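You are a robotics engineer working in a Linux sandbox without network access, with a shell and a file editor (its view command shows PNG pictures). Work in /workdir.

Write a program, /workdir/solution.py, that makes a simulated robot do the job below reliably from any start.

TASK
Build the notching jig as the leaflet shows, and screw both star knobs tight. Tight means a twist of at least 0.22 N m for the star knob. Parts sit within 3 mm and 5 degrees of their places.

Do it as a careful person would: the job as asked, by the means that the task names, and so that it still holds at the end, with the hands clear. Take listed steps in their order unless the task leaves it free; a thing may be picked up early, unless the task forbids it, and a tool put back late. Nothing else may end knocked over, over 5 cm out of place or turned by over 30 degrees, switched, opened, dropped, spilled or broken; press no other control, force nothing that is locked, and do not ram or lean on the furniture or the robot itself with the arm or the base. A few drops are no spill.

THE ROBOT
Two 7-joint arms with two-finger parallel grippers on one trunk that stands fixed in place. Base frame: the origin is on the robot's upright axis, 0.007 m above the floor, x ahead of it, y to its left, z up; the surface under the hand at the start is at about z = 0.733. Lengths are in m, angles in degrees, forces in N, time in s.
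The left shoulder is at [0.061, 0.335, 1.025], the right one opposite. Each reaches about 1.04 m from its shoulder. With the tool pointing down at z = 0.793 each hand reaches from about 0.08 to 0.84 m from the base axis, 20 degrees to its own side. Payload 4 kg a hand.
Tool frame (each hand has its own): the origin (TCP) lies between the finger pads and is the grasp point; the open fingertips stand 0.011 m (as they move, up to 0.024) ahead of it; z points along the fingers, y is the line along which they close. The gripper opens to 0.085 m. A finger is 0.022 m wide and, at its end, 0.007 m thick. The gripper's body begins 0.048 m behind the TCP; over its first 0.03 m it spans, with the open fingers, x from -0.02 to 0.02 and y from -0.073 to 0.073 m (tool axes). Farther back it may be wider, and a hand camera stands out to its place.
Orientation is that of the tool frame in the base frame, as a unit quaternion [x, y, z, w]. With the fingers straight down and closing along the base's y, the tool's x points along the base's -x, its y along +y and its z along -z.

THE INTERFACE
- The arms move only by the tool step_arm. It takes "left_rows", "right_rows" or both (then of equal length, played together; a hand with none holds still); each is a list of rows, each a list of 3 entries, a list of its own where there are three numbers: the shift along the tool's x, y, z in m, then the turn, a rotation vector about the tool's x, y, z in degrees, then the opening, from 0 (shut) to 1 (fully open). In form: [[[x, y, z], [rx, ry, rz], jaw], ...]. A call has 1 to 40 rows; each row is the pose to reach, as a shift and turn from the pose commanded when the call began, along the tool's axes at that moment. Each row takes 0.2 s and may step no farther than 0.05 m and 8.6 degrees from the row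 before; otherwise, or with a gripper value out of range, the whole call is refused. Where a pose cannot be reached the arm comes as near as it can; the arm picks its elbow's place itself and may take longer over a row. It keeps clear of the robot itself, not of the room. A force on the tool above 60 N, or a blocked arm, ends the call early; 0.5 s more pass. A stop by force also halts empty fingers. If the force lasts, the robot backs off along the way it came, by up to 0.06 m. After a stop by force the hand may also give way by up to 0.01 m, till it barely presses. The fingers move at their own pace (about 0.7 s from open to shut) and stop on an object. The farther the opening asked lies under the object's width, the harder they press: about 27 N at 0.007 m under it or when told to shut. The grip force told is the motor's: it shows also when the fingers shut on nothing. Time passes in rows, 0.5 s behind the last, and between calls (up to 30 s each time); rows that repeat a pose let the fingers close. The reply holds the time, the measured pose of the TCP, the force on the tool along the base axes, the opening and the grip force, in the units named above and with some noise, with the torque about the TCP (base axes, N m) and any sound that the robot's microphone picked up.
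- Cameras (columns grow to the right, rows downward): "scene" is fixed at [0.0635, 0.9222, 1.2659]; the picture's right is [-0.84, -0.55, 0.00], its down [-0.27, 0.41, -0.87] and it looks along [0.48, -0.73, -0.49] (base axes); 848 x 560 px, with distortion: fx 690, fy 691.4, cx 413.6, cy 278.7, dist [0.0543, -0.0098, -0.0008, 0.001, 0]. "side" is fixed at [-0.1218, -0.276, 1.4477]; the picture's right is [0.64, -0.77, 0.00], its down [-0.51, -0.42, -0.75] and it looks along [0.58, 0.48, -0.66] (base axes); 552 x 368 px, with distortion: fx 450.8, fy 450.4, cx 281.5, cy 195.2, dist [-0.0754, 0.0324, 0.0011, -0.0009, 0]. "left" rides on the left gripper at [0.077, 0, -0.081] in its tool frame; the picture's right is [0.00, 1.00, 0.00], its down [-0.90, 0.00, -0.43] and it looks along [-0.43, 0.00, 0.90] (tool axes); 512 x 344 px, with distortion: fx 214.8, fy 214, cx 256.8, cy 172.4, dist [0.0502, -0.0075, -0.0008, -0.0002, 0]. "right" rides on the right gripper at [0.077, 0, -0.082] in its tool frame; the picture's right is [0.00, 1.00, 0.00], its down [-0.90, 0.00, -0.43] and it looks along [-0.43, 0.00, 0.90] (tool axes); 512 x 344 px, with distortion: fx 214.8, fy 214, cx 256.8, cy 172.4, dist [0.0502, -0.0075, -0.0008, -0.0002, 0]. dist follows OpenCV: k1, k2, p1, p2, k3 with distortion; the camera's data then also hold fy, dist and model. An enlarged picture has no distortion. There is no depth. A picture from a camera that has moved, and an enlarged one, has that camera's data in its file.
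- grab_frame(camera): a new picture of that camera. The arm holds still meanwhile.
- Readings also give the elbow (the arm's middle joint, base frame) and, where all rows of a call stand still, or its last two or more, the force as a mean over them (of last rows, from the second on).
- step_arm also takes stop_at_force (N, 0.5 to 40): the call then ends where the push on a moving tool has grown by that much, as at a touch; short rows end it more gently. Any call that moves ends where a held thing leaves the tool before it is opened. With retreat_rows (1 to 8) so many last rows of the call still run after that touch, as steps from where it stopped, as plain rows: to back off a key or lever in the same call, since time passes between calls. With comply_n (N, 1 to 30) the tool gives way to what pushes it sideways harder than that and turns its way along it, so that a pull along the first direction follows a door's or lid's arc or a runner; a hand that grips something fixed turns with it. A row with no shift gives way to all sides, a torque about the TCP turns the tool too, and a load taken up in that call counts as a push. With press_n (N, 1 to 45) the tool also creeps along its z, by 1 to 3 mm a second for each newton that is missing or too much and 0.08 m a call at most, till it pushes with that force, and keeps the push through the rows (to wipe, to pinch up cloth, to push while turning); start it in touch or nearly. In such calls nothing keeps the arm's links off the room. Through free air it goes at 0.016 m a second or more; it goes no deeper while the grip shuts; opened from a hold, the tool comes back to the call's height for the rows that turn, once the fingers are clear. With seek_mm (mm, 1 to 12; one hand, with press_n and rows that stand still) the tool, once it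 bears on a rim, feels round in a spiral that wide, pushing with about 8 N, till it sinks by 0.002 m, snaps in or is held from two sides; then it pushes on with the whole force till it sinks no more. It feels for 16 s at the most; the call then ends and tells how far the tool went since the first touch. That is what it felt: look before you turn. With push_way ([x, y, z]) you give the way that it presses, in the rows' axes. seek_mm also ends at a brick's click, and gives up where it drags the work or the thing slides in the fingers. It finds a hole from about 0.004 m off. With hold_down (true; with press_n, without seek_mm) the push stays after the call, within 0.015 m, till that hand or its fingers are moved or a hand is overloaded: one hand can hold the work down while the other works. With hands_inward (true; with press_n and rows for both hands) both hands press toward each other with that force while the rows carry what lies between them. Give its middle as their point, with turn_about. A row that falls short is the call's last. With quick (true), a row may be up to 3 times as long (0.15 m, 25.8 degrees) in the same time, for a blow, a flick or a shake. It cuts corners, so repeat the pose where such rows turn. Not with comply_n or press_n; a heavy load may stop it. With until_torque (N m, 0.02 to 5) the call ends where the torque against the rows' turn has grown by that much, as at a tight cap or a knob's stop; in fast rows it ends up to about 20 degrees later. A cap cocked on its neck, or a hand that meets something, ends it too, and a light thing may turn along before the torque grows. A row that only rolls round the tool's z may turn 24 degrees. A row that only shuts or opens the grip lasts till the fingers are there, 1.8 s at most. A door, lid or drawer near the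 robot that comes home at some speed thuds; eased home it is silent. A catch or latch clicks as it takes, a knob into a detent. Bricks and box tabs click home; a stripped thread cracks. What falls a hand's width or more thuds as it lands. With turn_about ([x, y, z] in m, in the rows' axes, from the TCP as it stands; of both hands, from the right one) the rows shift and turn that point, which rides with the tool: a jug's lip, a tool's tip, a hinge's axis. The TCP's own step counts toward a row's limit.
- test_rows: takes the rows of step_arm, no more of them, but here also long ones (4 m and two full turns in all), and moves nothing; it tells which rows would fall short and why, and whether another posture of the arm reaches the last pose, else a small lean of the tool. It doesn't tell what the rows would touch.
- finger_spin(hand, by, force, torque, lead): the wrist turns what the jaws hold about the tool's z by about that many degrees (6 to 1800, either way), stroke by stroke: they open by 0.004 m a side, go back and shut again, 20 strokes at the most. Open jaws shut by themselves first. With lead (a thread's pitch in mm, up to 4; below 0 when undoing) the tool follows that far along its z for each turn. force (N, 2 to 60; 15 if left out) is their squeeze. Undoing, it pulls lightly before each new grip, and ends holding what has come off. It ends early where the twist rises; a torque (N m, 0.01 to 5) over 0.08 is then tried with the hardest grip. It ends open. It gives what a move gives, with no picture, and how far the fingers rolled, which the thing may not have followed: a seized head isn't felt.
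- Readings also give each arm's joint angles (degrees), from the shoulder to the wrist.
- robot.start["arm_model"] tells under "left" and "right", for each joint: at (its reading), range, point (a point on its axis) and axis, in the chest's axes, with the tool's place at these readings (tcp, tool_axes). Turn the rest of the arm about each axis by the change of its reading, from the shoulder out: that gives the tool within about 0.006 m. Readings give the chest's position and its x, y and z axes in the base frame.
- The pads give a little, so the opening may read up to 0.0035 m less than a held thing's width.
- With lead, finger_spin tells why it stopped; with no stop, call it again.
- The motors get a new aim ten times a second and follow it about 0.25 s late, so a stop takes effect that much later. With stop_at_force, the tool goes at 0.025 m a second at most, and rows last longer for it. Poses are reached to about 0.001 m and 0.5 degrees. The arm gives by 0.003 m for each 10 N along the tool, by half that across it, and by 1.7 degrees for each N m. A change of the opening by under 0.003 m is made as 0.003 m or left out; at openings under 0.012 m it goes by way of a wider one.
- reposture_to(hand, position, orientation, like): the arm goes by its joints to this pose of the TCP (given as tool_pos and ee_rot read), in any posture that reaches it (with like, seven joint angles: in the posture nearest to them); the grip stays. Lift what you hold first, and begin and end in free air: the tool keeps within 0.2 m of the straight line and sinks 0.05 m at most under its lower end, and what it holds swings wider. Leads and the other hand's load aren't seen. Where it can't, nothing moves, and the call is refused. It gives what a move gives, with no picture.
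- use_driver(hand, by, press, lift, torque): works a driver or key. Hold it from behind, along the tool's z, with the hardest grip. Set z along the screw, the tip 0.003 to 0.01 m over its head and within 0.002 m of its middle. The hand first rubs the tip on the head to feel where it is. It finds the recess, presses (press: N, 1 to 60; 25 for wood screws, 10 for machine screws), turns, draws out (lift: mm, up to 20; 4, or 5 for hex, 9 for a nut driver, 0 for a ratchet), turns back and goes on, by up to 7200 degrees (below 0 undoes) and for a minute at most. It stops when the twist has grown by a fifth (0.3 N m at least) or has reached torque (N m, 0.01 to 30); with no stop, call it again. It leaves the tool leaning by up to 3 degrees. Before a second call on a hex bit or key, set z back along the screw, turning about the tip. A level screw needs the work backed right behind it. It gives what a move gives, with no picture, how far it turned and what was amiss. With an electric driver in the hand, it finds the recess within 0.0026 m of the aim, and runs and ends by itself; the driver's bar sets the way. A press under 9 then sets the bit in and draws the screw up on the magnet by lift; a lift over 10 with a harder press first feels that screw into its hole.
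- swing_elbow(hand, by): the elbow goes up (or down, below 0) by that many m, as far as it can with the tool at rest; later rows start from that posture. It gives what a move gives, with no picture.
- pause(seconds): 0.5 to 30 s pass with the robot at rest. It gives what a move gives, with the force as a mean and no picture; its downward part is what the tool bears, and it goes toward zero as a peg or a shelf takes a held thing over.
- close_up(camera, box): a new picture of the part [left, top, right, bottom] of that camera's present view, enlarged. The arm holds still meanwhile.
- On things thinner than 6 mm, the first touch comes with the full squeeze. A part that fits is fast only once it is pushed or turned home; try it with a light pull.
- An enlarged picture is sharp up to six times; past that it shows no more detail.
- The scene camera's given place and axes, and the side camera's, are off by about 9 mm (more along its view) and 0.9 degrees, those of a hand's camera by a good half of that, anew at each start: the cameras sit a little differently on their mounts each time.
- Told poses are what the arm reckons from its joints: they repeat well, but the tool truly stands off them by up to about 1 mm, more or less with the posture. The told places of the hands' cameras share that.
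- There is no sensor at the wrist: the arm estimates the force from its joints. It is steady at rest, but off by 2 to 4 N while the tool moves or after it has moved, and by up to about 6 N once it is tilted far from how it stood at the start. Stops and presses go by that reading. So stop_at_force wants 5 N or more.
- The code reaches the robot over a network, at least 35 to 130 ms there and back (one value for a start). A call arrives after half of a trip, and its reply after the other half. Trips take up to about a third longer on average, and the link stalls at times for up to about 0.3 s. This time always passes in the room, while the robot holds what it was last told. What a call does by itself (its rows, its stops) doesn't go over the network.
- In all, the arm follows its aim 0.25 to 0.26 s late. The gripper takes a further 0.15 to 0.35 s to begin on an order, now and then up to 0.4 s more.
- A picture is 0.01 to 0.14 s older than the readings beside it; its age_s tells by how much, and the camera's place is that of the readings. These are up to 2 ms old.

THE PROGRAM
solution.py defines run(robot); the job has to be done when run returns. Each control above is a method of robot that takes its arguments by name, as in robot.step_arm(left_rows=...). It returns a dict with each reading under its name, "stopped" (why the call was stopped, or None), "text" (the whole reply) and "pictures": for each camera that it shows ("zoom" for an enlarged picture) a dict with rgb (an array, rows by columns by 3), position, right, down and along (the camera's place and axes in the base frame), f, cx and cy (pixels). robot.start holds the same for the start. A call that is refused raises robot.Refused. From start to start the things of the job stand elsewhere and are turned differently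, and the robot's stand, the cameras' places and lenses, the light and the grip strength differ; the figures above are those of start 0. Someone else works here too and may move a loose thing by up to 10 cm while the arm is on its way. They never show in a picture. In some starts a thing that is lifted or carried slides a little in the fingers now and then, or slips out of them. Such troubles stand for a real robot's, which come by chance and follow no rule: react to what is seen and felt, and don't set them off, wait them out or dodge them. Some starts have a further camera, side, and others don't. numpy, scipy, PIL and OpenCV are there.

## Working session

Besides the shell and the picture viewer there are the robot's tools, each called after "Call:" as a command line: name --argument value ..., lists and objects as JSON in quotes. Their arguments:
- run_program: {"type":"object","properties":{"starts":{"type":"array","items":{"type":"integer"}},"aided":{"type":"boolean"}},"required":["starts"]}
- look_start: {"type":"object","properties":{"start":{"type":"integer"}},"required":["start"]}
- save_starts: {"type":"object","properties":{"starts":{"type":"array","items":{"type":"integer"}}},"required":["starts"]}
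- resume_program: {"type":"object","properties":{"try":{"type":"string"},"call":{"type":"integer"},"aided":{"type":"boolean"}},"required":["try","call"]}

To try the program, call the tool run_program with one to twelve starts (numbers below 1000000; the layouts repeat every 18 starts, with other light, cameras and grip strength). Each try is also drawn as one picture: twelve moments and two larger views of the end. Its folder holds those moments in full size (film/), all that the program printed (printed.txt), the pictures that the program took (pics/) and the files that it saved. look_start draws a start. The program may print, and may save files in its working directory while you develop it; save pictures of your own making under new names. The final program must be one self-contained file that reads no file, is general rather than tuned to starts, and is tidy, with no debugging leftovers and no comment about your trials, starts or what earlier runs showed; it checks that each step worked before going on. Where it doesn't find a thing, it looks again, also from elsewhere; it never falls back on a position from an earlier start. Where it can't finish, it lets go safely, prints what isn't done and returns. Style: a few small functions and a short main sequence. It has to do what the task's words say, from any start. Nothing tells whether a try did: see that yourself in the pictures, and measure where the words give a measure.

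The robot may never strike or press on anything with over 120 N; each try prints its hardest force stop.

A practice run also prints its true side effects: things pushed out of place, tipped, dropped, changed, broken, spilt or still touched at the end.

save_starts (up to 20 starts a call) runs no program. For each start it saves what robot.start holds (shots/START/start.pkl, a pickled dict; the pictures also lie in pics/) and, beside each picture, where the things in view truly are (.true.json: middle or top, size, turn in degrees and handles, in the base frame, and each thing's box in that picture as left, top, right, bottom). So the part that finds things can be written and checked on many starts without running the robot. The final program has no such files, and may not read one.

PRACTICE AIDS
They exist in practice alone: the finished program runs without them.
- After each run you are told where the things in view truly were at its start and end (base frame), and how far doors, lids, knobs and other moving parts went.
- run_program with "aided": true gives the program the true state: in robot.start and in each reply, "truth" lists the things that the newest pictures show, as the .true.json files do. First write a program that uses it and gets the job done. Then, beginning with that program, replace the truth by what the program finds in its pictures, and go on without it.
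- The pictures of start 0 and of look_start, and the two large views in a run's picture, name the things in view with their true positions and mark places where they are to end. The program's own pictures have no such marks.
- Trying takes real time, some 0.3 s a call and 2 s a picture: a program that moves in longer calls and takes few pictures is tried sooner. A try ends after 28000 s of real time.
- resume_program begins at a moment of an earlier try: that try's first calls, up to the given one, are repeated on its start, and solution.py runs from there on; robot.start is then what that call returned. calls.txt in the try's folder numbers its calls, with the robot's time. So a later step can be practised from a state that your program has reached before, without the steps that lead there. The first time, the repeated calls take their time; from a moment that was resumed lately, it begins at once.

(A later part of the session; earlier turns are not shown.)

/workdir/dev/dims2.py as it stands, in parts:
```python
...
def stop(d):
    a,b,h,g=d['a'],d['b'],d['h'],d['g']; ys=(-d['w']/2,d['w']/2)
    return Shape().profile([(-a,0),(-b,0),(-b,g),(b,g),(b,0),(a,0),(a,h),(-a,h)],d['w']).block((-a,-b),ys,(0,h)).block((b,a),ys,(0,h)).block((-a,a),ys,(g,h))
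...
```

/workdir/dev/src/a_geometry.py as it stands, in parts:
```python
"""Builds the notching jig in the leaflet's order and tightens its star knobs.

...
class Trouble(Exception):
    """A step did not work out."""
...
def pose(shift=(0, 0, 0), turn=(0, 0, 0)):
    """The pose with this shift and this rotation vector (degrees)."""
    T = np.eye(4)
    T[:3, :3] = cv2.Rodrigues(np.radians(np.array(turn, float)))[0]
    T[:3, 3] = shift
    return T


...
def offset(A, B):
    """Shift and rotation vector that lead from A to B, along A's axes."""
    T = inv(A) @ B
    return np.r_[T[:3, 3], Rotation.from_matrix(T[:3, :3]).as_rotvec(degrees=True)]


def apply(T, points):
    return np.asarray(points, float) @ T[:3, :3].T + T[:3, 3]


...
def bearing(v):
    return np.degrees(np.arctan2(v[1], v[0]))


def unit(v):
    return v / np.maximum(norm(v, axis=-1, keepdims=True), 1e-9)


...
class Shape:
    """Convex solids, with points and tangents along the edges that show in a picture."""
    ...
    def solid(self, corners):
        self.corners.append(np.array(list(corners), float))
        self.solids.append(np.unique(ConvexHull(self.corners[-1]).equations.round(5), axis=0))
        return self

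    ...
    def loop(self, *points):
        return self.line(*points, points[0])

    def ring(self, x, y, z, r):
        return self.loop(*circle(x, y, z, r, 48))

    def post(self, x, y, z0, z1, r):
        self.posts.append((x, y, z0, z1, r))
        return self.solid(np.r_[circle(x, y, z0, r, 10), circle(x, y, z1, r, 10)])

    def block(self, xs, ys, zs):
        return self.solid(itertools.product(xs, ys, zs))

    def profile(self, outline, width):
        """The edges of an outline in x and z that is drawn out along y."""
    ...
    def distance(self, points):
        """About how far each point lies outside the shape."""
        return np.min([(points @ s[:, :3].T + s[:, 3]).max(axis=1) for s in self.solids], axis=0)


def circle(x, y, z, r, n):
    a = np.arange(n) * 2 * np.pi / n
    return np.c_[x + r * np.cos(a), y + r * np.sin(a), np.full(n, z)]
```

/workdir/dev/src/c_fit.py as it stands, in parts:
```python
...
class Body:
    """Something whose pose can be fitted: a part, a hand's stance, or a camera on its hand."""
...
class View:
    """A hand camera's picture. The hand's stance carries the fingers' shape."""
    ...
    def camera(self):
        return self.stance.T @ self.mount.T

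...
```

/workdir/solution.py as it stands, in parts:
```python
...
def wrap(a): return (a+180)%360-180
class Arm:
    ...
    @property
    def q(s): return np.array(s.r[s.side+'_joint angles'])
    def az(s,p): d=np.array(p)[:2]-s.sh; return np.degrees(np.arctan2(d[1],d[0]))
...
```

```bash
cd /workdir && cat > dev/src/b_shapes.py <<'E'
def slab(length, width, z0, z1):
    x, y = length / 2, width / 2
    return Shape().profile([(-x, z0), (x, z0), (x, z1), (-x, z1)], width).block((-x, x), (-y, y), (z0, z1))


def hump(half, foot, top):
    side = [(half, foot), (22, foot + 0.8 * (top - foot)), (10, top)]
    return side + [(-x, z) for x, z in side[::-1]]


def deck_shape():
    shape = slab(300, 170, 8, 20).loop((48.7, 27.5, 20), (55.3, 27.5, 20), (55.3, 68.5, 20), (48.7, 68.5, 20))
    for side in (-1, 1):
        shape.post(125 * side, 58, 20, 71.5, 4).ring(125 * side, 58, 73.2, 3)
        shape.post(100 * side, -70, 20, 32.8, 4).ring(100 * side, -70, 20, 4).ring(100 * side, -70, 32.8, 4)
    return shape


def fence_shape():
    top, ys = hump(41, 42, 62), (-10, 10)
    outline = [(-150, 0), (48, 0), (48, 12.6), (56, 12.6), (56, 0), (150, 0), (150, 42), *top,
               (-52.5, 42), (-52.5, 34), (-83.5, 34), (-83.5, 42), (-150, 42)]
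    shape = Shape().profile(outline, 20).ring(-125, 0, 42, 4.5).ring(125, 0, 42, 4.5)
    shape.block((-150, -83.5), ys, (0, 42)).block((-84, -52), ys, (0, 34)).block((-52.5, 150), ys, (0, 42))
    return shape.solid((x, y, z) for x, z in top for y in ys)


def bridge_shape():
    top, ys = hump(40, 24, 38), (-9, 9)
    shape = Shape().profile([(-150, 0), (150, 0), (150, 24), *top, (-150, 24)], 18)
    shape.ring(-100, 0, 24, 4.25).ring(100, 0, 24, 4.25).block((-150, 150), ys, (0, 24))
    return shape.solid((x, y, z) for x, z in top for y in ys)


def stop_shape():
    side, ys = [(10.4, 30.2), (10.4, 0.3), (20.2, 0.3), (20.2, 47.7)], (-14.7, 14.7)
    shape = Shape().profile(side + [(-x, z) for x, z in side[::-1]], 29.4).block((-20.2, 20.2), ys, (30.2, 47.7))
    return shape.block((-20.2, -10.4), ys, (0.3, 47.7)).block((10.4, 20.2), ys, (0.3, 47.7))


def washer_shape():
    return Shape().post(0, 0, 0, 3, 12).ring(0, 0, 0, 12).ring(0, 0, 3, 12).ring(0, 0, 3, 4.3)


def knob_shape():
    shape = Shape().post(0, 0, 0, 13, 9.1).ring(0, 0, 0, 9.1).ring(0, 0, 25.4, 6)
    rims = [circle(0, 0, z, 17 + 2.85 * np.cos(np.arange(50) * np.pi / 5), 50) for z in (13.2, 24.7)]
    for lobe in range(0, 50, 10):
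        shape.solid(rim[(lobe + k) % 50] for rim in rims for k in (-5, -1, 0, 1, 5, 25))
    return shape.loop(*rims[0]).loop(*rims[1])


def holder_shape():
    shape = slab(160, 80, 0, 14).loop((51, -21, 14), (59, -21, 14), (59, 21, 14), (51, 21, 14))
    return shape.post(-52, 0, 14, 24, 8).post(2, 0, 14, 24, 8)


def leaflet_shape():
    """The leaflet's stand, leaning back along y from the middle of its foot."""
    return Shape().solid((x, y, z) for x in (-212, 212) for y, z in ((0, 0), (193, 0), (140, 268)))


def fingertips(opening):
    """How far the fingertips stand ahead of the TCP."""
    return np.sqrt(57.15 ** 2 - (opening / 2 - 6) ** 2) - 33.15


def gripper_shape(opening):
    shape, y, z = Shape(), opening / 2, fingertips(opening)
    for side in (-1, 1):
        shape.block((-11.5, 11.5), (side * (y - 0.5), side * (y + 8.5)), (z - 40, z + 0.3))
        shape.solid((x, side * (y + out), z - back) for x in (-9, 9) for out, back in ((5, 2), (15, 12), (18, 45), (5, 45)))
        knuckle = [(y - 1, z - 39), (y + 22, z - 39), (y + 34, z - 52), (73, -66), (50, -90), (5, -90)]
        shape.solid((x, side * out, along) for x in (-21, 21) for out, along in knuckle)
    return shape.block((-24, 24), (-40, 40), (-90, -47))


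def hand_points(opening):
    """Points all over a hand, its camera and its wrist, to judge the room that it needs."""
    shape = gripper_shape(opening).block((55, 110), (-24, 24), (-115, -66)).block((-70, 100), (-48, 48), (-310, -100))
    spans = [np.linspace(a, b, 5) for corners in shape.corners for a, b in itertools.combinations(corners, 2)]
    return np.unique(np.vstack(spans).round(2), axis=0)


E
cat > dev/src/d_hand.py <<'E'
# ---------------------------------------------------------------- hands

DOWN = pose(turn=(0, 180, 0))


def upright(place, yaw, lean=(0, 0, 0)):
    """A tool pose that points down, turned by yaw and then leant by a level rotation vector."""
    return pose(place, lean) @ at(yaw=yaw) @ DOWN


def yaw_and_lean(T):
    lean = unit(np.cross(-UP, T[:3, 2])) * np.degrees(np.arccos(np.clip(-T[2, 2], -1, 1)))
    return bearing((pose(turn=-lean) @ T @ DOWN)[:, 0]), lean


def camera_pose(picture):
    axes = Rotation.from_matrix(np.c_[picture["right"], picture["down"], picture["along"]])
    return pose(1000 * np.array(picture["position"]), axes.as_rotvec(degrees=True))


class Hand:
    """One arm with its gripper and its camera. T is the tool's measured pose."""

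    def __init__(self, robot, side):
        self.robot, self.side, self.opening = robot, side, 85
        self.sign = 1 if side == "left" else -1
        self.note(robot.start)
        model = robot.start["arm_model"][side]
        joints = 1000 * np.array([*model["point"][1::2], model["tcp"]])
        self.shoulder = 1000 * np.array(robot.start["chest position"]) + joints[0]
        self.upper_arm, self.forearm, self.length = norm(np.diff(joints, axis=0), axis=1)
        self.lens = robot.start["pictures"][side]
        self.told_mount = inv(self.T) @ camera_pose(self.lens)
        self.mount = Body(self.told_mount)
        self.rest = upright((330, 500 * self.sign, 1060), 180 + 30 * self.sign)

    def note(self, reply):
        self.reply = reply
        turn = Rotation.from_quat(self.reading("ee_rot")).as_rotvec(degrees=True)
        self.T = pose(1000 * self.reading("tool_pos"), turn)
        return reply["stopped"]

    def reading(self, name):
        return np.array(self.reply[f"{self.side}_{name}"])

    @property
    def width(self):
        return 1000 * float(self.reading("gripper_width"))

    def posture(self, T):
        """With the elbow up: the arm's stretch (1 is straight), the wrist's bend and its roll."""
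        wrist = T[:3, 3] - self.length * T[:3, 2] - self.shoulder
        far, way = norm(wrist), unit(wrist)
        along = np.clip((self.forearm ** 2 - self.upper_arm ** 2 + far ** 2) / (2 * far * self.forearm), -1, 1)
        forearm = (along * way - np.sqrt(1 - along ** 2) * unit(UP - way * way[2])) @ T[:3, :3]
        return far / (self.upper_arm + self.forearm), np.degrees(np.arccos(forearm[2])), bearing(forearm)

    def strain(self, T):
        """How awkward a pose is for this arm; infinite where it is out of reach."""
        stretch, bend, roll = self.posture(T)
        if not (0.345 < stretch < 0.985 and 12 < bend < 110):
            return np.inf
        return (30 * max(stretch - 0.93, 0.42 - stretch, 0) + max(30 - bend, 0) / 10
                + abs(roll) / 400 + max(abs(roll) - 150, 0) / 8)

    def play(self, poses, start=None, **options):
        """One call through these poses; tells why it was stopped, if it was."""
        steps = [offset(self.T if start is None else start, T) for T in poses]
        rows = [[(step[:3] / 1000).tolist(), step[3:].tolist(), float(self.opening) / 85] for step in steps]
        return self.note(self.robot.step_arm(**{f"{self.side}_rows": rows}, **options))

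    def route(self, goal, detour=0, pace=30):
        """Poses on the way to the goal, turning the way that the wrist allows. With a detour the
        turn is made that much nearer to the robot."""
        (yaw, lean), (goal_yaw, goal_lean) = yaw_and_lean(self.T), yaw_and_lean(goal)
        wrist = -self.sign * self.reading("joint angles")[6]
        roll = self.posture(goal)[2] - wrist - wrap(self.posture(self.T)[2] - wrist)
        turn = roll + wrap(goal_yaw - yaw - roll)
        stops = [np.r_[self.T[:3, 3], yaw, lean], np.r_[goal[:3, 3], yaw + turn, goal_lean]]
        if detour:
            middle = (stops[0][:3] + stops[1][:3]) / 2
            middle += detour * unit((self.shoulder - middle) * (1, 1, 0))
            stops[1:1] = [np.r_[middle, stop[3:]] for stop in stops]
        poses = []
        for a, b in zip(stops, stops[1:]):
            rows = int(max(norm((b - a)[:3]) / pace, norm((b - a)[3:]) / 7)) + 1
            poses += [upright(v[:3], v[3], v[4:]) for v in np.linspace(a, b, rows + 1)[1:]]
        return poses

    def follow(self, poses):
        poses, start = [*poses, poses[-1], poses[-1]], self.T
        for k in range(0, len(poses), 16):
            stopped = self.play(poses[k:k + 16], start)
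            start = poses[k:k + 16][-1]
            miss = offset(self.T, start)
            if stopped or norm(miss[:3]) > 15 or norm(miss[3:]) > 6:
                raise Trouble(f"the {self.side} hand's move ended early ({stopped or 'out of reach'})")

    def move(self, goal, pace=30):
        self.follow(self.route(goal, pace=pace))

    def settle(self, goal, within=0.3):
        """Small corrections, till the tool stands right over the goal."""
        for attempt in range(10):
            aside, turned = norm(goal[:2, 3] - self.T[:2, 3]), abs(offset(self.T, goal)[3:]).max()
            if max(aside, turned, abs(goal[2, 3] - self.T[2, 3]) / 3) < within * (1 + attempt / 10):
                return
            self.move(goal)

    def lower(self, by, step=1.5, force=8):
        """Straight down, stopping at a touch. Returns how far the tool stayed short."""
        floor = self.T[2, 3] - by
        depths = np.linspace(0, by, min(int(by / step), 37) + 2)[1:]
        self.play([at(z=-depth) @ self.T for depth in (*depths, by)], stop_at_force=force)
        return self.T[2, 3] - floor

    def rise(self, by):
        """Straight up, gently at first."""
        heights = by * np.linspace(0, 1, int(np.sqrt(by)) + 2)[1:] ** 2
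        self.follow([at(z=height) @ self.T for height in heights])

    def jaws(self, opening):
        self.opening = opening
        self.play([self.T] * 3)

    def look(self, *regions):
        """One enlarged picture of each region (some points, or None for all there is to see)."""
        pictures = [self.robot.close_up(camera=self.side, box=self.box(region))["pictures"]["zoom"] for region in regions]
        stance = Body(camera_pose(pictures[-1]) @ inv(self.told_mount), gripper_shape(self.width))
        return [View(picture, stance, self.mount) for picture in pictures]

    def box(self, region):
        size = np.array(self.lens["rgb"].shape[1::-1])
        if region is None:
            return [0, 0, *size.tolist()]
        p = apply(inv(self.T @ self.mount.T), region)
        rays = (p[:, :2] / np.maximum(p[:, 2:], 1)).clip(-2, 2)
        rays *= 1 + self.lens["dist"][0] * (rays ** 2).sum(axis=1, keepdims=True)
        px = (rays * self.lens["f"] + (self.lens["cx"], self.lens["cy"])).clip(0, size)
        half = size * np.clip(((np.ptp(px, axis=0) + 16) / size).max(), 1 / 6, 1) / 2
        middle = np.clip((px.min(axis=0) + px.max(axis=0)) / 2, half, size - half)
        return [int(v) for v in (*(middle - half), *(middle + half))]


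E
cat > dev/src/f_job.py <<'E'
# ---------------------------------------------------------------- the job

PIXEL_SHIFT = 0.0
TABLE_COLOUR = np.array([72.0, 92.0, 112.0])
LYING = (10, 10, 0.5, 0.15, 0.15, 10)
CARRY_HEIGHT = 108


class Part(Body):
    """A part of the kit. It looks the same after a turn by `period`, belongs at `seat` on its
    base, and first meets that base `entry` higher up. A grip is the jaws' yaw, the width there,
    the height of the contact and how far the fingertips reach past it."""

    def __init__(self, name, shape, period=360, base=None, seat=None, entry=0, grips=()):
        super().__init__(None, shape, name)
        self.period, self.base, self.seat, self.entry, self.grips = period, base, seat, entry, grips
        self.mounted = False

    @property
    def corners(self):
        return apply(self.T, np.vstack(self.shape.corners))

    def turns(self):
        return [at(yaw=yaw) for yaw in range(0, 360, self.period)]

    def holds(self, leans):
        """The ways to hold it: the tool's pose on the part, the width between the jaws, a cost."""
        for (rank, (yaw, width, height, depth)), flip, lean in itertools.product(enumerate(self.grips), (0, 180), leans):
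            aside = np.clip(-lean / 4, -5, 5) if depth < 5 else 0
            depth -= (11 - abs(aside)) * abs(np.sin(np.radians(lean))) * (depth > 5)
            tool = at(0, 0, height, yaw + flip) @ DOWN @ pose(turn=(0, lean, 0)) @ at(-aside, 0, depth - fingertips(width))
            yield tool, width, rank + abs(lean) / 15


class Job:
    def __init__(self, robot):
        self.robot = robot
        self.hands = [Hand(robot, "left"), Hand(robot, "right")]
        self.table = 740.0
        deck = self.deck = Part("deck", deck_shape())
        self.holder = Part("washer holder", holder_shape())
        self.leaflet = Part("leaflet", leaflet_shape())
        self.index = Part("index block", slab(40, 6, 1, 17), 180, deck, at(52, 48, 14, 90), 6, [(0, 6, 14, 6)])
        self.fence = Part("fence", fence_shape(), 360, deck, at(0, 58, 20), 53.2, [(0, 20, 46, 17)])
        self.washers = [Part("washer", washer_shape(), 20, deck, at(x, 58, 62), 11.2, [(0, 24, 1.5, 4)]) for x in (-125, 125)]
        self.knobs = [Part("star knob", knob_shape(), 72, deck, at(x, 58, 65), 8.2, [(90, 37, 19, 13)]) for x in (-125, 125)]
        self.stop = Part("stop block", stop_shape(), 180, self.fence, at(-68, 0, 4, 90), 38, [(90, 41, 38, 14), (0, 30, 46, 6)])
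        self.bridge = Part("bridge", bridge_shape(), 180, deck, at(0, -70, 20), 14, [(0, 18, 23, 16)])
        self.steps = [self.index, self.fence, *self.washers, *self.knobs, self.stop, self.bridge]

    @property
    def scene(self):
        return [body for body in (self.deck, self.holder, self.leaflet, *self.steps) if body.T is not None]

    # ---- moving about

    def crowding(self, points, ignore=None):
        """A cost for how near these points come to the things on the table."""
        gaps = [body.shape.distance(apply(inv(body.T), points)).min() for body in self.scene if body is not ignore]
        return sum(max(10 - gap, 0) ** 2 / 20 + 100 * (gap < 0) for gap in gaps)

    def take_turn(self, hand):
        """The other hand makes room for this one."""
        for other in self.hands:
            if other is not hand and norm(offset(other.T, other.rest)[:3]) > 20:
                self.robot_rest(other)

    def robot_rest(self, hand):
        if hand.T[2, 3] < self.table + 200:
            self.fly(hand, hand.rest)
        yaw = bearing(hand.rest[:3, 3] - hand.shoulder)
        like = [-hand.sign * yaw, 0, 0, 105, 0, 75, 0]
        if abs(hand.reading("joint angles") - like).max() > 25 or norm(offset(hand.T, hand.rest)[:3]) > 20:
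            hand.note(self.robot.reposture_to(hand=hand.side, position=(hand.rest[:3, 3] / 1000).tolist(), like=like,
                                              orientation=Rotation.from_matrix(hand.rest[:3, :3]).as_quat().tolist()))

    def fly(self, hand, goal, held=None):
        """Through the air to the goal, by the route with the most room."""
        points, grip = hand_points(hand.opening)[::3], None
        if held:
            grip = inv(hand.T) @ held.T
            points = np.r_[points, apply(grip, held.shape.edges[::10, :3])]
        routes = [hand.route(goal, detour) for detour in (0, 1, 100, 200)]
        costs = [k / 10 + max(self.crowding(apply(T, points), held) + 50 * np.isinf(hand.strain(T)) for T in route[::2])
                 for k, route in enumerate(routes)]
        hand.follow(routes[np.argmin(costs)])
        if held:
            held.T = hand.T @ grip

    def plan(self, part, goal, leans):
        """The best hand and hold to take the part to the goal, with both as that hold names them."""
        best = (np.inf,)
        for hand, (tool, width, cost) in itertools.product(self.hands, part.holds(leans)):
            points, ends = apply(tool, hand_points(width + 12)), []
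            lift = max(1 - points[:, 2].min(), 0)
            cost += 100 * (part.shape.distance(points).min() < 2)
            for end, raised in ((part.T, 0), (goal, lift)):
                high = at(z=max(self.table + CARRY_HEIGHT - end[2, 3], 20))
                options = [(max(hand.strain(T @ tool), hand.strain(high @ T @ tool)), T) for T in (end @ turn for turn in part.turns())]
                options = [(c + self.crowding(apply(at(z=raised) @ T, points), part), T) for c, T in options if c < np.inf]
                ends.append(min(options, key=lambda option: option[0], default=(np.inf, None)))
            cost += ends[0][0] + ends[1][0]
            if cost < best[0]:
                best = (cost, hand, tool, width, ends[0][1], inv(goal) @ ends[1][1], lift)
        return best

    # ---- measuring

    def measure(self, views, part, reach, leeway=LYING):
        """Fits the part in the views; what is mounted on the deck goes with the deck."""
        before = part.T
        share = fit(views, [part], {part: leeway}, reach, self.scene)
        if share < 0.5:
            part.T = before
            raise Trouble(f"the {part.name} is not where it was expected")
        for other in self.steps:
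            if other.mounted and part is self.deck:
                other.T = part.T @ inv(before) @ other.T

    def measure_held(self, hand, part, reach):
        """The part's pose in the tool's frame."""
        views = hand.look(part.corners)
        across = abs(hand.T[:3, 1] @ part.T[:3, :3])
        self.measure(views, part, reach, np.r_[np.full(3, 2), 0.5 + 5 * across])
        return inv(views[0].stance.T) @ part.T

    # ---- steps

    def pick(self, hand, part, tool, width):
        self.take_turn(hand)
        hand.opening = max(width + 12, 24)
        self.fly(hand, at(z=self.table + CARRY_HEIGHT - part.T[2, 3]) @ part.T @ tool)
        self.measure(hand.look(part.corners), part, 4)
        above = part.corners[:, 2].max() + 36 - (part.T @ tool)[2, 3]
        hand.move(at(z=above) @ part.T @ tool)
        self.measure(hand.look(part.corners), part, 2)
        hand.settle(at(z=above) @ part.T @ tool, 0.4)
        if hand.lower(hand.T[2, 3] - (part.T @ tool)[2, 3], 3) > 2:
            raise Trouble(f"the fingers met something over the {part.name}")
        hand.jaws(0)
        if abs(hand.width - width + 1) > 3.5:
            raise Trouble(f"the fingers missed the {part.name}")
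        grip = self.measure_held(hand, part, 3)
        hand.rise(self.table + CARRY_HEIGHT - part.T[2, 3])
        part.T = hand.T @ grip

    def present(self, hand, part, seat):
        """Brings the held part just over the place where it enters its seat."""
        goal = part.base.T @ seat
        self.fly(hand, at(z=max(self.table + CARRY_HEIGHT - goal[2, 3], 20)) @ goal @ inv(part.T) @ hand.T, part)
        for reach in (4, 2):
            grip = self.measure_held(hand, part, reach)
            views = hand.look(None, apply(part.base.T @ seat, circle(0, 0, 0, 45, 8)))
            for base in dict.fromkeys((self.deck, part.base)):
                self.measure(views, base, reach)
            hand.settle(part.base.T @ seat @ at(z=part.entry + 4) @ inv(grip), 0.3 if reach == 2 else 1)
            part.T = hand.T @ grip
        return grip

    def insert(self, hand, part, seat, grip, lift):
        height = offset(part.base.T @ seat, hand.T @ grip)[2]
        short = hand.lower(height - lift + (0 if lift else 0.7))
        if short > 1.8:
            raise Trouble(f"the {part.name} does not go home")
        part.T = hand.T @ grip

    def let_go(self, hand, part, goal):
        hand.jaws(max(hand.width + 10, 16))
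        hand.rise(40)
        part.T = goal
        self.measure(hand.look(part.corners), part, 3, (3,) * 6)
        hand.rise(max(self.table + CARRY_HEIGHT + 24 - hand.T[2, 3], 1))

    def mount(self, part):
        screwed = part in self.knobs
        cost, *choice = self.plan(part, part.base.T @ part.seat, [0] if screwed else range(-30, 31, 10))
        if cost > 100:
            raise Trouble(f"no way to take the {part.name} to its place")
        hand, tool, width, part.T, turn, lift = choice
        seat = part.seat @ turn
        self.pick(hand, part, tool, width)
        grip = self.present(hand, part, seat)
        if screwed:
            self.screw(hand, part, seat, grip)
        else:
            self.insert(hand, part, seat, grip, lift)
            self.let_go(hand, part, part.base.T @ seat)
        part.mounted = True

    def survey(self):
        views = []
        for hand, ys in zip(self.hands, ((540, 370, 200), (-260, -100, 60))):
            self.take_turn(hand)
            for y in ys:
                hand.move(upright((540, y, 1040), 180 + 70 * hand.sign, (0, -8, 0)), 45)
                views += hand.look(None)
        return views

    def calibrate(self, hand):
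        """Finds how the camera sits on the hand, from views of the deck from several sides."""
        self.take_turn(hand)
        views, out = [], (self.deck.T[:3, 3] - hand.shoulder) * (1, 1, 0)
        outward = np.cross(unit(out), UP) * max(norm(out) - 540, 0) / 7.5
        for tip, roll in ((-24, -70), (-24, 70), (24, 70), (24, -70)):
            T = upright(self.deck.T[:3, 3], bearing(out) + 180 + roll, outward + tip * unit(out)) @ at(-15, 0, -195)
            self.fly(hand, T)
            views += hand.look(self.deck.corners)
        free = {self.deck: (10, 10, 10, 0.15, 0.15, 5), hand.mount: (5, 5, 5, 0.6, 0.6, 0.6)}
        fit(views, [self.deck], free, 12)
        share = fit(views, [self.deck], {**free, **{view.stance: (0.3,) * 3 + (0.05,) * 3 for view in views}}, 2, self.scene)
        if share < 0.5:
            raise Trouble("the deck cannot be made out")
        self.table = self.deck.T[2, 3]


E
cat > dev/tail_log.py <<'E'

# ======== development tail: logging
import time as _time, pickle as _pickle
np.set_printoptions(precision=2, suppress=True, linewidth=200)
_LOG = open('log.txt', 'w')
def log(*a): print(*a, file=_LOG, flush=True)
class Spy:
    def __init__(s, robot):
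        s._r = robot; s.start = robot.start; s.Refused = robot.Refused; s.n = 0; s.truth = {}; s.last = robot.start
        s.rec = open('rec.pkl', 'wb'); _pickle.dump(('start', {}, robot.start), s.rec)
    def __getattr__(s, name):
        def call(**kw):
            r = getattr(s._r, name)(**kw); s.n += 1; s.last = r
            _pickle.dump((name, kw, r), s.rec); s.rec.flush()
            side = kw.get('hand') or ('left' if 'left_rows' in kw else 'right' if 'right_rows' in kw else None)
            if side and 'time' in r:
                rows = kw.get(side + '_rows')
                extra = {k: v for k, v in kw.items() if not k.endswith('rows') and k not in ('hand', 'position', 'orientation', 'like')}
                other = {k: v for k, v in r.items() if not k.startswith(('left', 'right', 'chest')) and k not in ('text', 'time', 'truth', 'pictures', 'stopped')}
                log(f"   #{s.n} t={r['time']} {name[:4]} {side[0]}", (f"{len(rows)}r {np.array(rows[-1][0]) * 1000} {np.round(rows[-1][1], 1)}" if rows else ''), extra or '',
                    '->', np.array(r[side + '_tool_pos']) * 1000, 'F', r[side + '_force'], 'Tz', r[side + '_torque'][2], 'w', round(r[side + '_gripper_width'] * 1000, 1), r[side + '_grip_force'],
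                    'q', np.round(r[side + '_joint angles']).astype(int).tolist(), r['stopped'] or '', other or '')
            return r
        return call
_fit = fit
def fit(views, parts, free, reach, scene=()):
    b = {k: k.T for k in free}; t = _time.time()
    q = _fit(views, parts, free, reach, scene)
    log('  fit', [p.name for p in parts], len(views), f'r{reach} q={q:.2f} {_time.time() - t:.1f}s', *[offset(b[k], k.T) for k in list(free)[:2]], '@', parts[0].T[:3, 3], round(bearing(parts[0].T[:, 0]), 2))
    return q
def _traced(name):
    f = getattr(Job, name)
    def g(self, *a, **k):
        log(name.upper(), [getattr(x, 'name', None) or x.side for x in a if isinstance(x, (Body, Hand))], 'call', getattr(self.robot, 'n', ''))
        r = f(self, *a, **k)
        if name == 'plan': log('  plan', round(r[0], 2), *([r[1].side, offset(DOWN, r[2]), r[3]] if len(r) > 1 else []))
        return r
    setattr(Job, name, g)
for _n in ('plan', 'pick', 'present', 'insert', 'let_go', 'calibrate', 'screw', 'survey', 'relay', 'locate', 'recover'):
    if hasattr(Job, _n): _traced(_n)
E
cat > dev/tail_aided.py <<'E'

def from_truth(job, things):
    seen = {}
    for t in things: seen[(t['name'], tuple(t['centre']))] = t
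    slots = {'jig deck': [job.deck], 'low bridge': [job.bridge], 'dark index block': [job.index], 'notched fence': [job.fence], 'stop block': [job.stop],
             'washer': list(job.washers), 'star knob': list(job.knobs), 'washer holder': [job.holder], 'leaflet': [job.leaflet]}
    fix = {'dark index block': at(yaw=90), 'star knob': at(-1.5), 'leaflet': at(0, -96.5)}
    for t in seen.values():
        if slots.get(t['name']):
            slots[t['name']].pop(0).T = at(t['centre'][0] * 1000, t['centre'][1] * 1000, t['foot_top_z'][0] * 1000, t['yaw']) @ fix.get(t['name'], np.eye(4))
def state(job):
    return dict(table=job.table, mounts=[h.mount.T.tolist() for h in job.hands], told=[h.told_mount.tolist() for h in job.hands],
                parts=[(None if b.T is None else b.T.tolist(), b.mounted) for b in (job.deck, job.holder, job.leaflet, *job.steps)])
def screw(self, hand, part, seat, grip):
    _pickle.dump(dict(state(self), call=self.robot.n, side=hand.side, seat=seat.tolist(), grip=grip.tolist()), open('state.pkl', 'wb'))
    raise Trouble('stop here')
Job.screw = screw
def run(robot):
    robot = Spy(robot); job = Job(robot); things = list(robot.start['truth'])
    _look = Hand.look
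    def look(self, *r):
        v = _look(self, *r); things.extend(robot.last['truth']); return v
    Hand.look = look
    try:
        for hand in job.hands: job.robot_rest(hand)
        job.survey(); from_truth(job, things)
        for hand in job.hands[::-1]: job.calibrate(hand)
        for part in job.steps: job.mount(part)
    except Trouble as e:
        print('TROUBLE', e, robot.n)
E
cat > dev/build.sh <<'E'
#!/bin/bash
cd /workdir; cat dev/src/*.py > solution.py; for t in "$@"; do cat dev/tail_$t.py >> solution.py; done; python3 -m py_compile solution.py && rm -rf __pycache__
E
chmod +x dev/build.sh; dev/build.sh log aided
```

```text
(no output)
```

Call:
run_program --starts '[0]' --aided true

```text
start 0: the program ran to its end; ended at 118 s after 66 calls; force stops 0; side effects: index key is still touched; picture: runs/010_start0/film.png
truly, at the start (base frame, m): jig deck middle [0.354, 0.213, 0.77], turned 75.0 degrees; low bridge middle [0.515, 0.539, 0.752], turned -180.0 degrees; dark index block middle [0.508, 0.151, 0.742], turned -172.0 degrees; notched fence middle [0.496, 0.426, 0.764], turned 6.0 degrees; stop block middle [0.562, 0.303, 0.757], turned -140.0 degrees; washer middle [0.553, -0.045, 0.759], turned -109.0 degrees; washer middle [0.535, -0.096, 0.759], turned -109.0 degrees; star knob middle [0.372, -0.166, 0.746], turned -116.0 degrees; star knob middle [0.555, 0.103, 0.746], turned -34.0 degrees; dark wedge middle [0.394, 0.671, 0.777], turned -96.0 degrees; dark wedge middle [0.4, 0.731, 0.777], turned -96.0 degrees; wedge holder middle [0.397, 0.701, 0.748], turned -96.0 degrees; washer holder middle [0.536, -0.094, 0.748], turned -109.0 degrees; leaflet middle [0.778, 0.223, 0.866], turned -92.0 degrees
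truly, at the end (base frame, m): jig deck middle [0.355, 0.214, 0.77], turned 75.0 degrees; low bridge middle [0.515, 0.539, 0.752], turned -180.0 degrees; dark index block middle [0.316, 0.278, 0.761], turned 74.0 degrees; notched fence middle [0.496, 0.426, 0.764], turned 6.0 degrees; stop block middle [0.562, 0.303, 0.757], turned -140.0 degrees; washer middle [0.553, -0.045, 0.759], turned -109.0 degrees; washer middle [0.535, -0.096, 0.759], turned -109.0 degrees; star knob middle [0.372, -0.166, 0.746], turned -116.0 degrees; star knob middle [0.555, 0.103, 0.746], turned -34.0 degrees; dark wedge middle [0.394, 0.671, 0.777], turned -96.0 degrees; dark wedge middle [0.4, 0.731, 0.777], turned -96.0 degrees; wedge holder middle [0.397, 0.701, 0.748], turned -96.0 degrees; washer holder middle [0.536, -0.094, 0.748], turned -109.0 degrees
TROUBLE the index block does not go home 66
```

```bash
cd /workdir && ls dev dev/src runs && wc -l dev/src/* && cat dev/build.sh && cat dev/src/a_geometry.py dev/src/b_shapes.py
```

```text
dev:
build.sh
colors.py
dims.py
dims2.py
dims3.py
lib0.py
lib1.py
sheet.py
src
survey.py
tail_aided.py
tail_log.py
v1fit.pkl
views0.pkl
views1.pkl
vis.py

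dev/src:
a_geometry.py
b_shapes.py
c_fit.py
d_hand.py
f_job.py

runs:
002_start1
003_start0
004_start0
005_start0
006_start0
007_start19
008_start0
009_start0
010_start0
  132 dev/src/a_geometry.py
   84 dev/src/b_shapes.py
  156 dev/src/c_fit.py
  144 dev/src/d_hand.py
  215 dev/src/f_job.py
  731 total
#!/bin/bash
cd /workdir; cat dev/src/*.py > solution.py; for t in "$@"; do cat dev/tail_$t.py >> solution.py; done; python3 -m py_compile solution.py && rm -rf __pycache__
"""Builds the notching jig in the leaflet's order and tightens its star knobs.

The parts are found by their outlines on the blue table and measured by fitting their edges in
the hand cameras' pictures. Poses are 4 x 4 matrices in the base frame; all lengths are in mm.
"""
import itertools

import cv2
import numpy as np
from numpy.linalg import inv, norm
from scipy.spatial import ConvexHull
from scipy.spatial.transform import Rotation

UP = np.array([0.0, 0.0, 1.0])


class Trouble(Exception):
    """A step did not work out."""


# ---------------------------------------------------------------- poses

def pose(shift=(0, 0, 0), turn=(0, 0, 0)):
    """The pose with this shift and this rotation vector (degrees)."""
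    T = np.eye(4)
    T[:3, :3] = cv2.Rodrigues(np.radians(np.array(turn, float)))[0]
    T[:3, 3] = shift
    return T


def at(x=0, y=0, z=0, yaw=0):
    return pose((x, y, z), (0, 0, yaw))


def offset(A, B):
    """Shift and rotation vector that lead from A to B, along A's axes."""
    T = inv(A) @ B
    return np.r_[T[:3, 3], Rotation.from_matrix(T[:3, :3]).as_rotvec(degrees=True)]


def apply(T, points):
    return np.asarray(points, float) @ T[:3, :3].T + T[:3, 3]


def wrap(angle, period=360):
    return (angle + period / 2) % period - period / 2


def bearing(v):
    return np.degrees(np.arctan2(v[1], v[0]))


def unit(v):
    return v / np.maximum(norm(v, axis=-1, keepdims=True), 1e-9)


# ---------------------------------------------------------------- shapes

class Shape:
    """Convex solids, with points and tangents along the edges that show in a picture."""

    def __init__(self):
        self.solids, self.corners, self.posts = [], [], []
        self.edges = np.zeros((0, 6))

    def solid(self, corners):
        self.corners.append(np.array(list(corners), float))
        self.solids.append(np.unique(ConvexHull(self.corners[-1]).equations.round(5), axis=0))
        return self

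    def line(self, *points):
        for a, b in zip(np.array(points, float), np.array(points[1:], float)):
            n = int(norm(b - a) / 0.713) + 1
            along = a + np.outer((np.arange(n) + 0.5) / n, b - a)
            self.edges = np.r_[self.edges, np.c_[along, np.tile(unit(b - a), (n, 1))]]
        return self

    def loop(self, *points):
        return self.line(*points, points[0])

    def ring(self, x, y, z, r):
        return self.loop(*circle(x, y, z, r, 48))

    def post(self, x, y, z0, z1, r):
        self.posts.append((x, y, z0, z1, r))
        return self.solid(np.r_[circle(x, y, z0, r, 10), circle(x, y, z1, r, 10)])

    def block(self, xs, ys, zs):
        return self.solid(itertools.product(xs, ys, zs))

    def profile(self, outline, width):
        """The edges of an outline in x and z that is drawn out along y."""
        for y in (-width / 2, width / 2):
            self.loop(*[(x, y, z) for x, z in outline])
        ways = unit(np.roll(outline, -1, axis=0) - np.array(outline, float))
        for (x, z), before, after in zip(outline, np.roll(ways, 1, axis=0), ways):
            if before @ after < 0.5:
                self.line((x, -width / 2, z), (x, width / 2, z))
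        return self

    def edges_from(self, eye):
        """All edges, with the flanks of the posts as this eye sees them."""
        edges = [self.edges]
        for x, y, z0, z1, r in self.posts:
            way = eye[:2] - (x, y)
            spread = np.arccos(min(1, r / norm(way)))
            for a in np.radians(bearing(way)) + np.array([-spread, spread]):
                edges.append([(x + r * np.cos(a), y + r * np.sin(a), z, 0, 0, 1)
                              for z in np.linspace(z0, z1, int((z1 - z0) / 0.713) + 1)])
        return np.vstack(edges)

    def hides(self, points, eye):
        """Which points cannot be seen from the eye (all in the shape's own frame)."""
        hidden = np.zeros(len(points), bool)
        rays = unit(eye - points)
        for planes in self.solids:
            rate = rays @ planes[:, :3].T + 1e-9
            meets = -(points @ planes[:, :3].T + planes[:, 3]) / rate
            enters = np.where(rate < 0, meets, 0).max(axis=1).clip(0)
            hidden |= np.where(rate > 0, meets, np.inf).min(axis=1) - enters > 0.7
        return hidden

    def distance(self, points):
        """About how far each point lies outside the shape."""
        return np.min([(points @ s[:, :3].T + s[:, 3]).max(axis=1) for s in self.solids], axis=0)


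def circle(x, y, z, r, n):
    a = np.arange(n) * 2 * np.pi / n
    return np.c_[x + r * np.cos(a), y + r * np.sin(a), np.full(n, z)]


def slab(length, width, z0, z1):
    x, y = length / 2, width / 2
    return Shape().profile([(-x, z0), (x, z0), (x, z1), (-x, z1)], width).block((-x, x), (-y, y), (z0, z1))


def hump(half, foot, top):
    side = [(half, foot), (22, foot + 0.8 * (top - foot)), (10, top)]
    return side + [(-x, z) for x, z in side[::-1]]


def deck_shape():
    shape = slab(300, 170, 8, 20).loop((48.7, 27.5, 20), (55.3, 27.5, 20), (55.3, 68.5, 20), (48.7, 68.5, 20))
    for side in (-1, 1):
        shape.post(125 * side, 58, 20, 71.5, 4).ring(125 * side, 58, 73.2, 3)
        shape.post(100 * side, -70, 20, 32.8, 4).ring(100 * side, -70, 20, 4).ring(100 * side, -70, 32.8, 4)
    return shape


def fence_shape():
    top, ys = hump(41, 42, 62), (-10, 10)
    outline = [(-150, 0), (48, 0), (48, 12.6), (56, 12.6), (56, 0), (150, 0), (150, 42), *top,
               (-52.5, 42), (-52.5, 34), (-83.5, 34), (-83.5, 42), (-150, 42)]
    shape = Shape().profile(outline, 20).ring(-125, 0, 42, 4.5).ring(125, 0, 42, 4.5)
    shape.block((-150, -83.5), ys, (0, 42)).block((-84, -52), ys, (0, 34)).block((-52.5, 150), ys, (0, 42))
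    return shape.solid((x, y, z) for x, z in top for y in ys)


def bridge_shape():
    top, ys = hump(40, 24, 38), (-9, 9)
    shape = Shape().profile([(-150, 0), (150, 0), (150, 24), *top, (-150, 24)], 18)
    shape.ring(-100, 0, 24, 4.25).ring(100, 0, 24, 4.25).block((-150, 150), ys, (0, 24))
    return shape.solid((x, y, z) for x, z in top for y in ys)


def stop_shape():
    side, ys = [(10.4, 30.2), (10.4, 0.3), (20.2, 0.3), (20.2, 47.7)], (-14.7, 14.7)
    shape = Shape().profile(side + [(-x, z) for x, z in side[::-1]], 29.4).block((-20.2, 20.2), ys, (30.2, 47.7))
    return shape.block((-20.2, -10.4), ys, (0.3, 47.7)).block((10.4, 20.2), ys, (0.3, 47.7))


def washer_shape():
    return Shape().post(0, 0, 0, 3, 12).ring(0, 0, 0, 12).ring(0, 0, 3, 12).ring(0, 0, 3, 4.3)


def knob_shape():
    shape = Shape().post(0, 0, 0, 13, 9.1).ring(0, 0, 0, 9.1).ring(0, 0, 25.4, 6)
    rims = [circle(0, 0, z, 17 + 2.85 * np.cos(np.arange(50) * np.pi / 5), 50) for z in (13.2, 24.7)]
    for lobe in range(0, 50, 10):
        shape.solid(rim[(lobe + k) % 50] for rim in rims for k in (-5, -1, 0, 1, 5, 25))
    return shape.loop(*rims[0]).loop(*rims[1])


def holder_shape():
    shape = slab(160, 80, 0, 14).loop((51, -21, 14), (59, -21, 14), (59, 21, 14), (51, 21, 14))
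    return shape.post(-52, 0, 14, 24, 8).post(2, 0, 14, 24, 8)


def leaflet_shape():
    """The leaflet's stand, leaning back along y from the middle of its foot."""
    return Shape().solid((x, y, z) for x in (-212, 212) for y, z in ((0, 0), (193, 0), (140, 268)))


def fingertips(opening):
    """How far the fingertips stand ahead of the TCP."""
    return np.sqrt(57.15 ** 2 - (opening / 2 - 6) ** 2) - 33.15


def gripper_shape(opening):
    shape, y, z = Shape(), opening / 2, fingertips(opening)
    for side in (-1, 1):
        shape.block((-11.5, 11.5), (side * (y - 0.5), side * (y + 8.5)), (z - 40, z + 0.3))
        shape.solid((x, side * (y + out), z - back) for x in (-9, 9) for out, back in ((5, 2), (15, 12), (18, 45), (5, 45)))
        knuckle = [(y - 1, z - 39), (y + 22, z - 39), (y + 34, z - 52), (73, -66), (50, -90), (5, -90)]
        shape.solid((x, side * out, along) for x in (-21, 21) for out, along in knuckle)
    return shape.block((-24, 24), (-40, 40), (-90, -47))


def hand_points(opening):
    """Points all over a hand, its camera and its wrist, to judge the room that it needs."""
    shape = gripper_shape(opening).block((55, 110), (-24, 24), (-115, -66)).block((-70, 100), (-48, 48), (-310, -100))
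    spans = [np.linspace(a, b, 5) for corners in shape.corners for a, b in itertools.combinations(corners, 2)]
    return np.unique(np.vstack(spans).round(2), axis=0)
```

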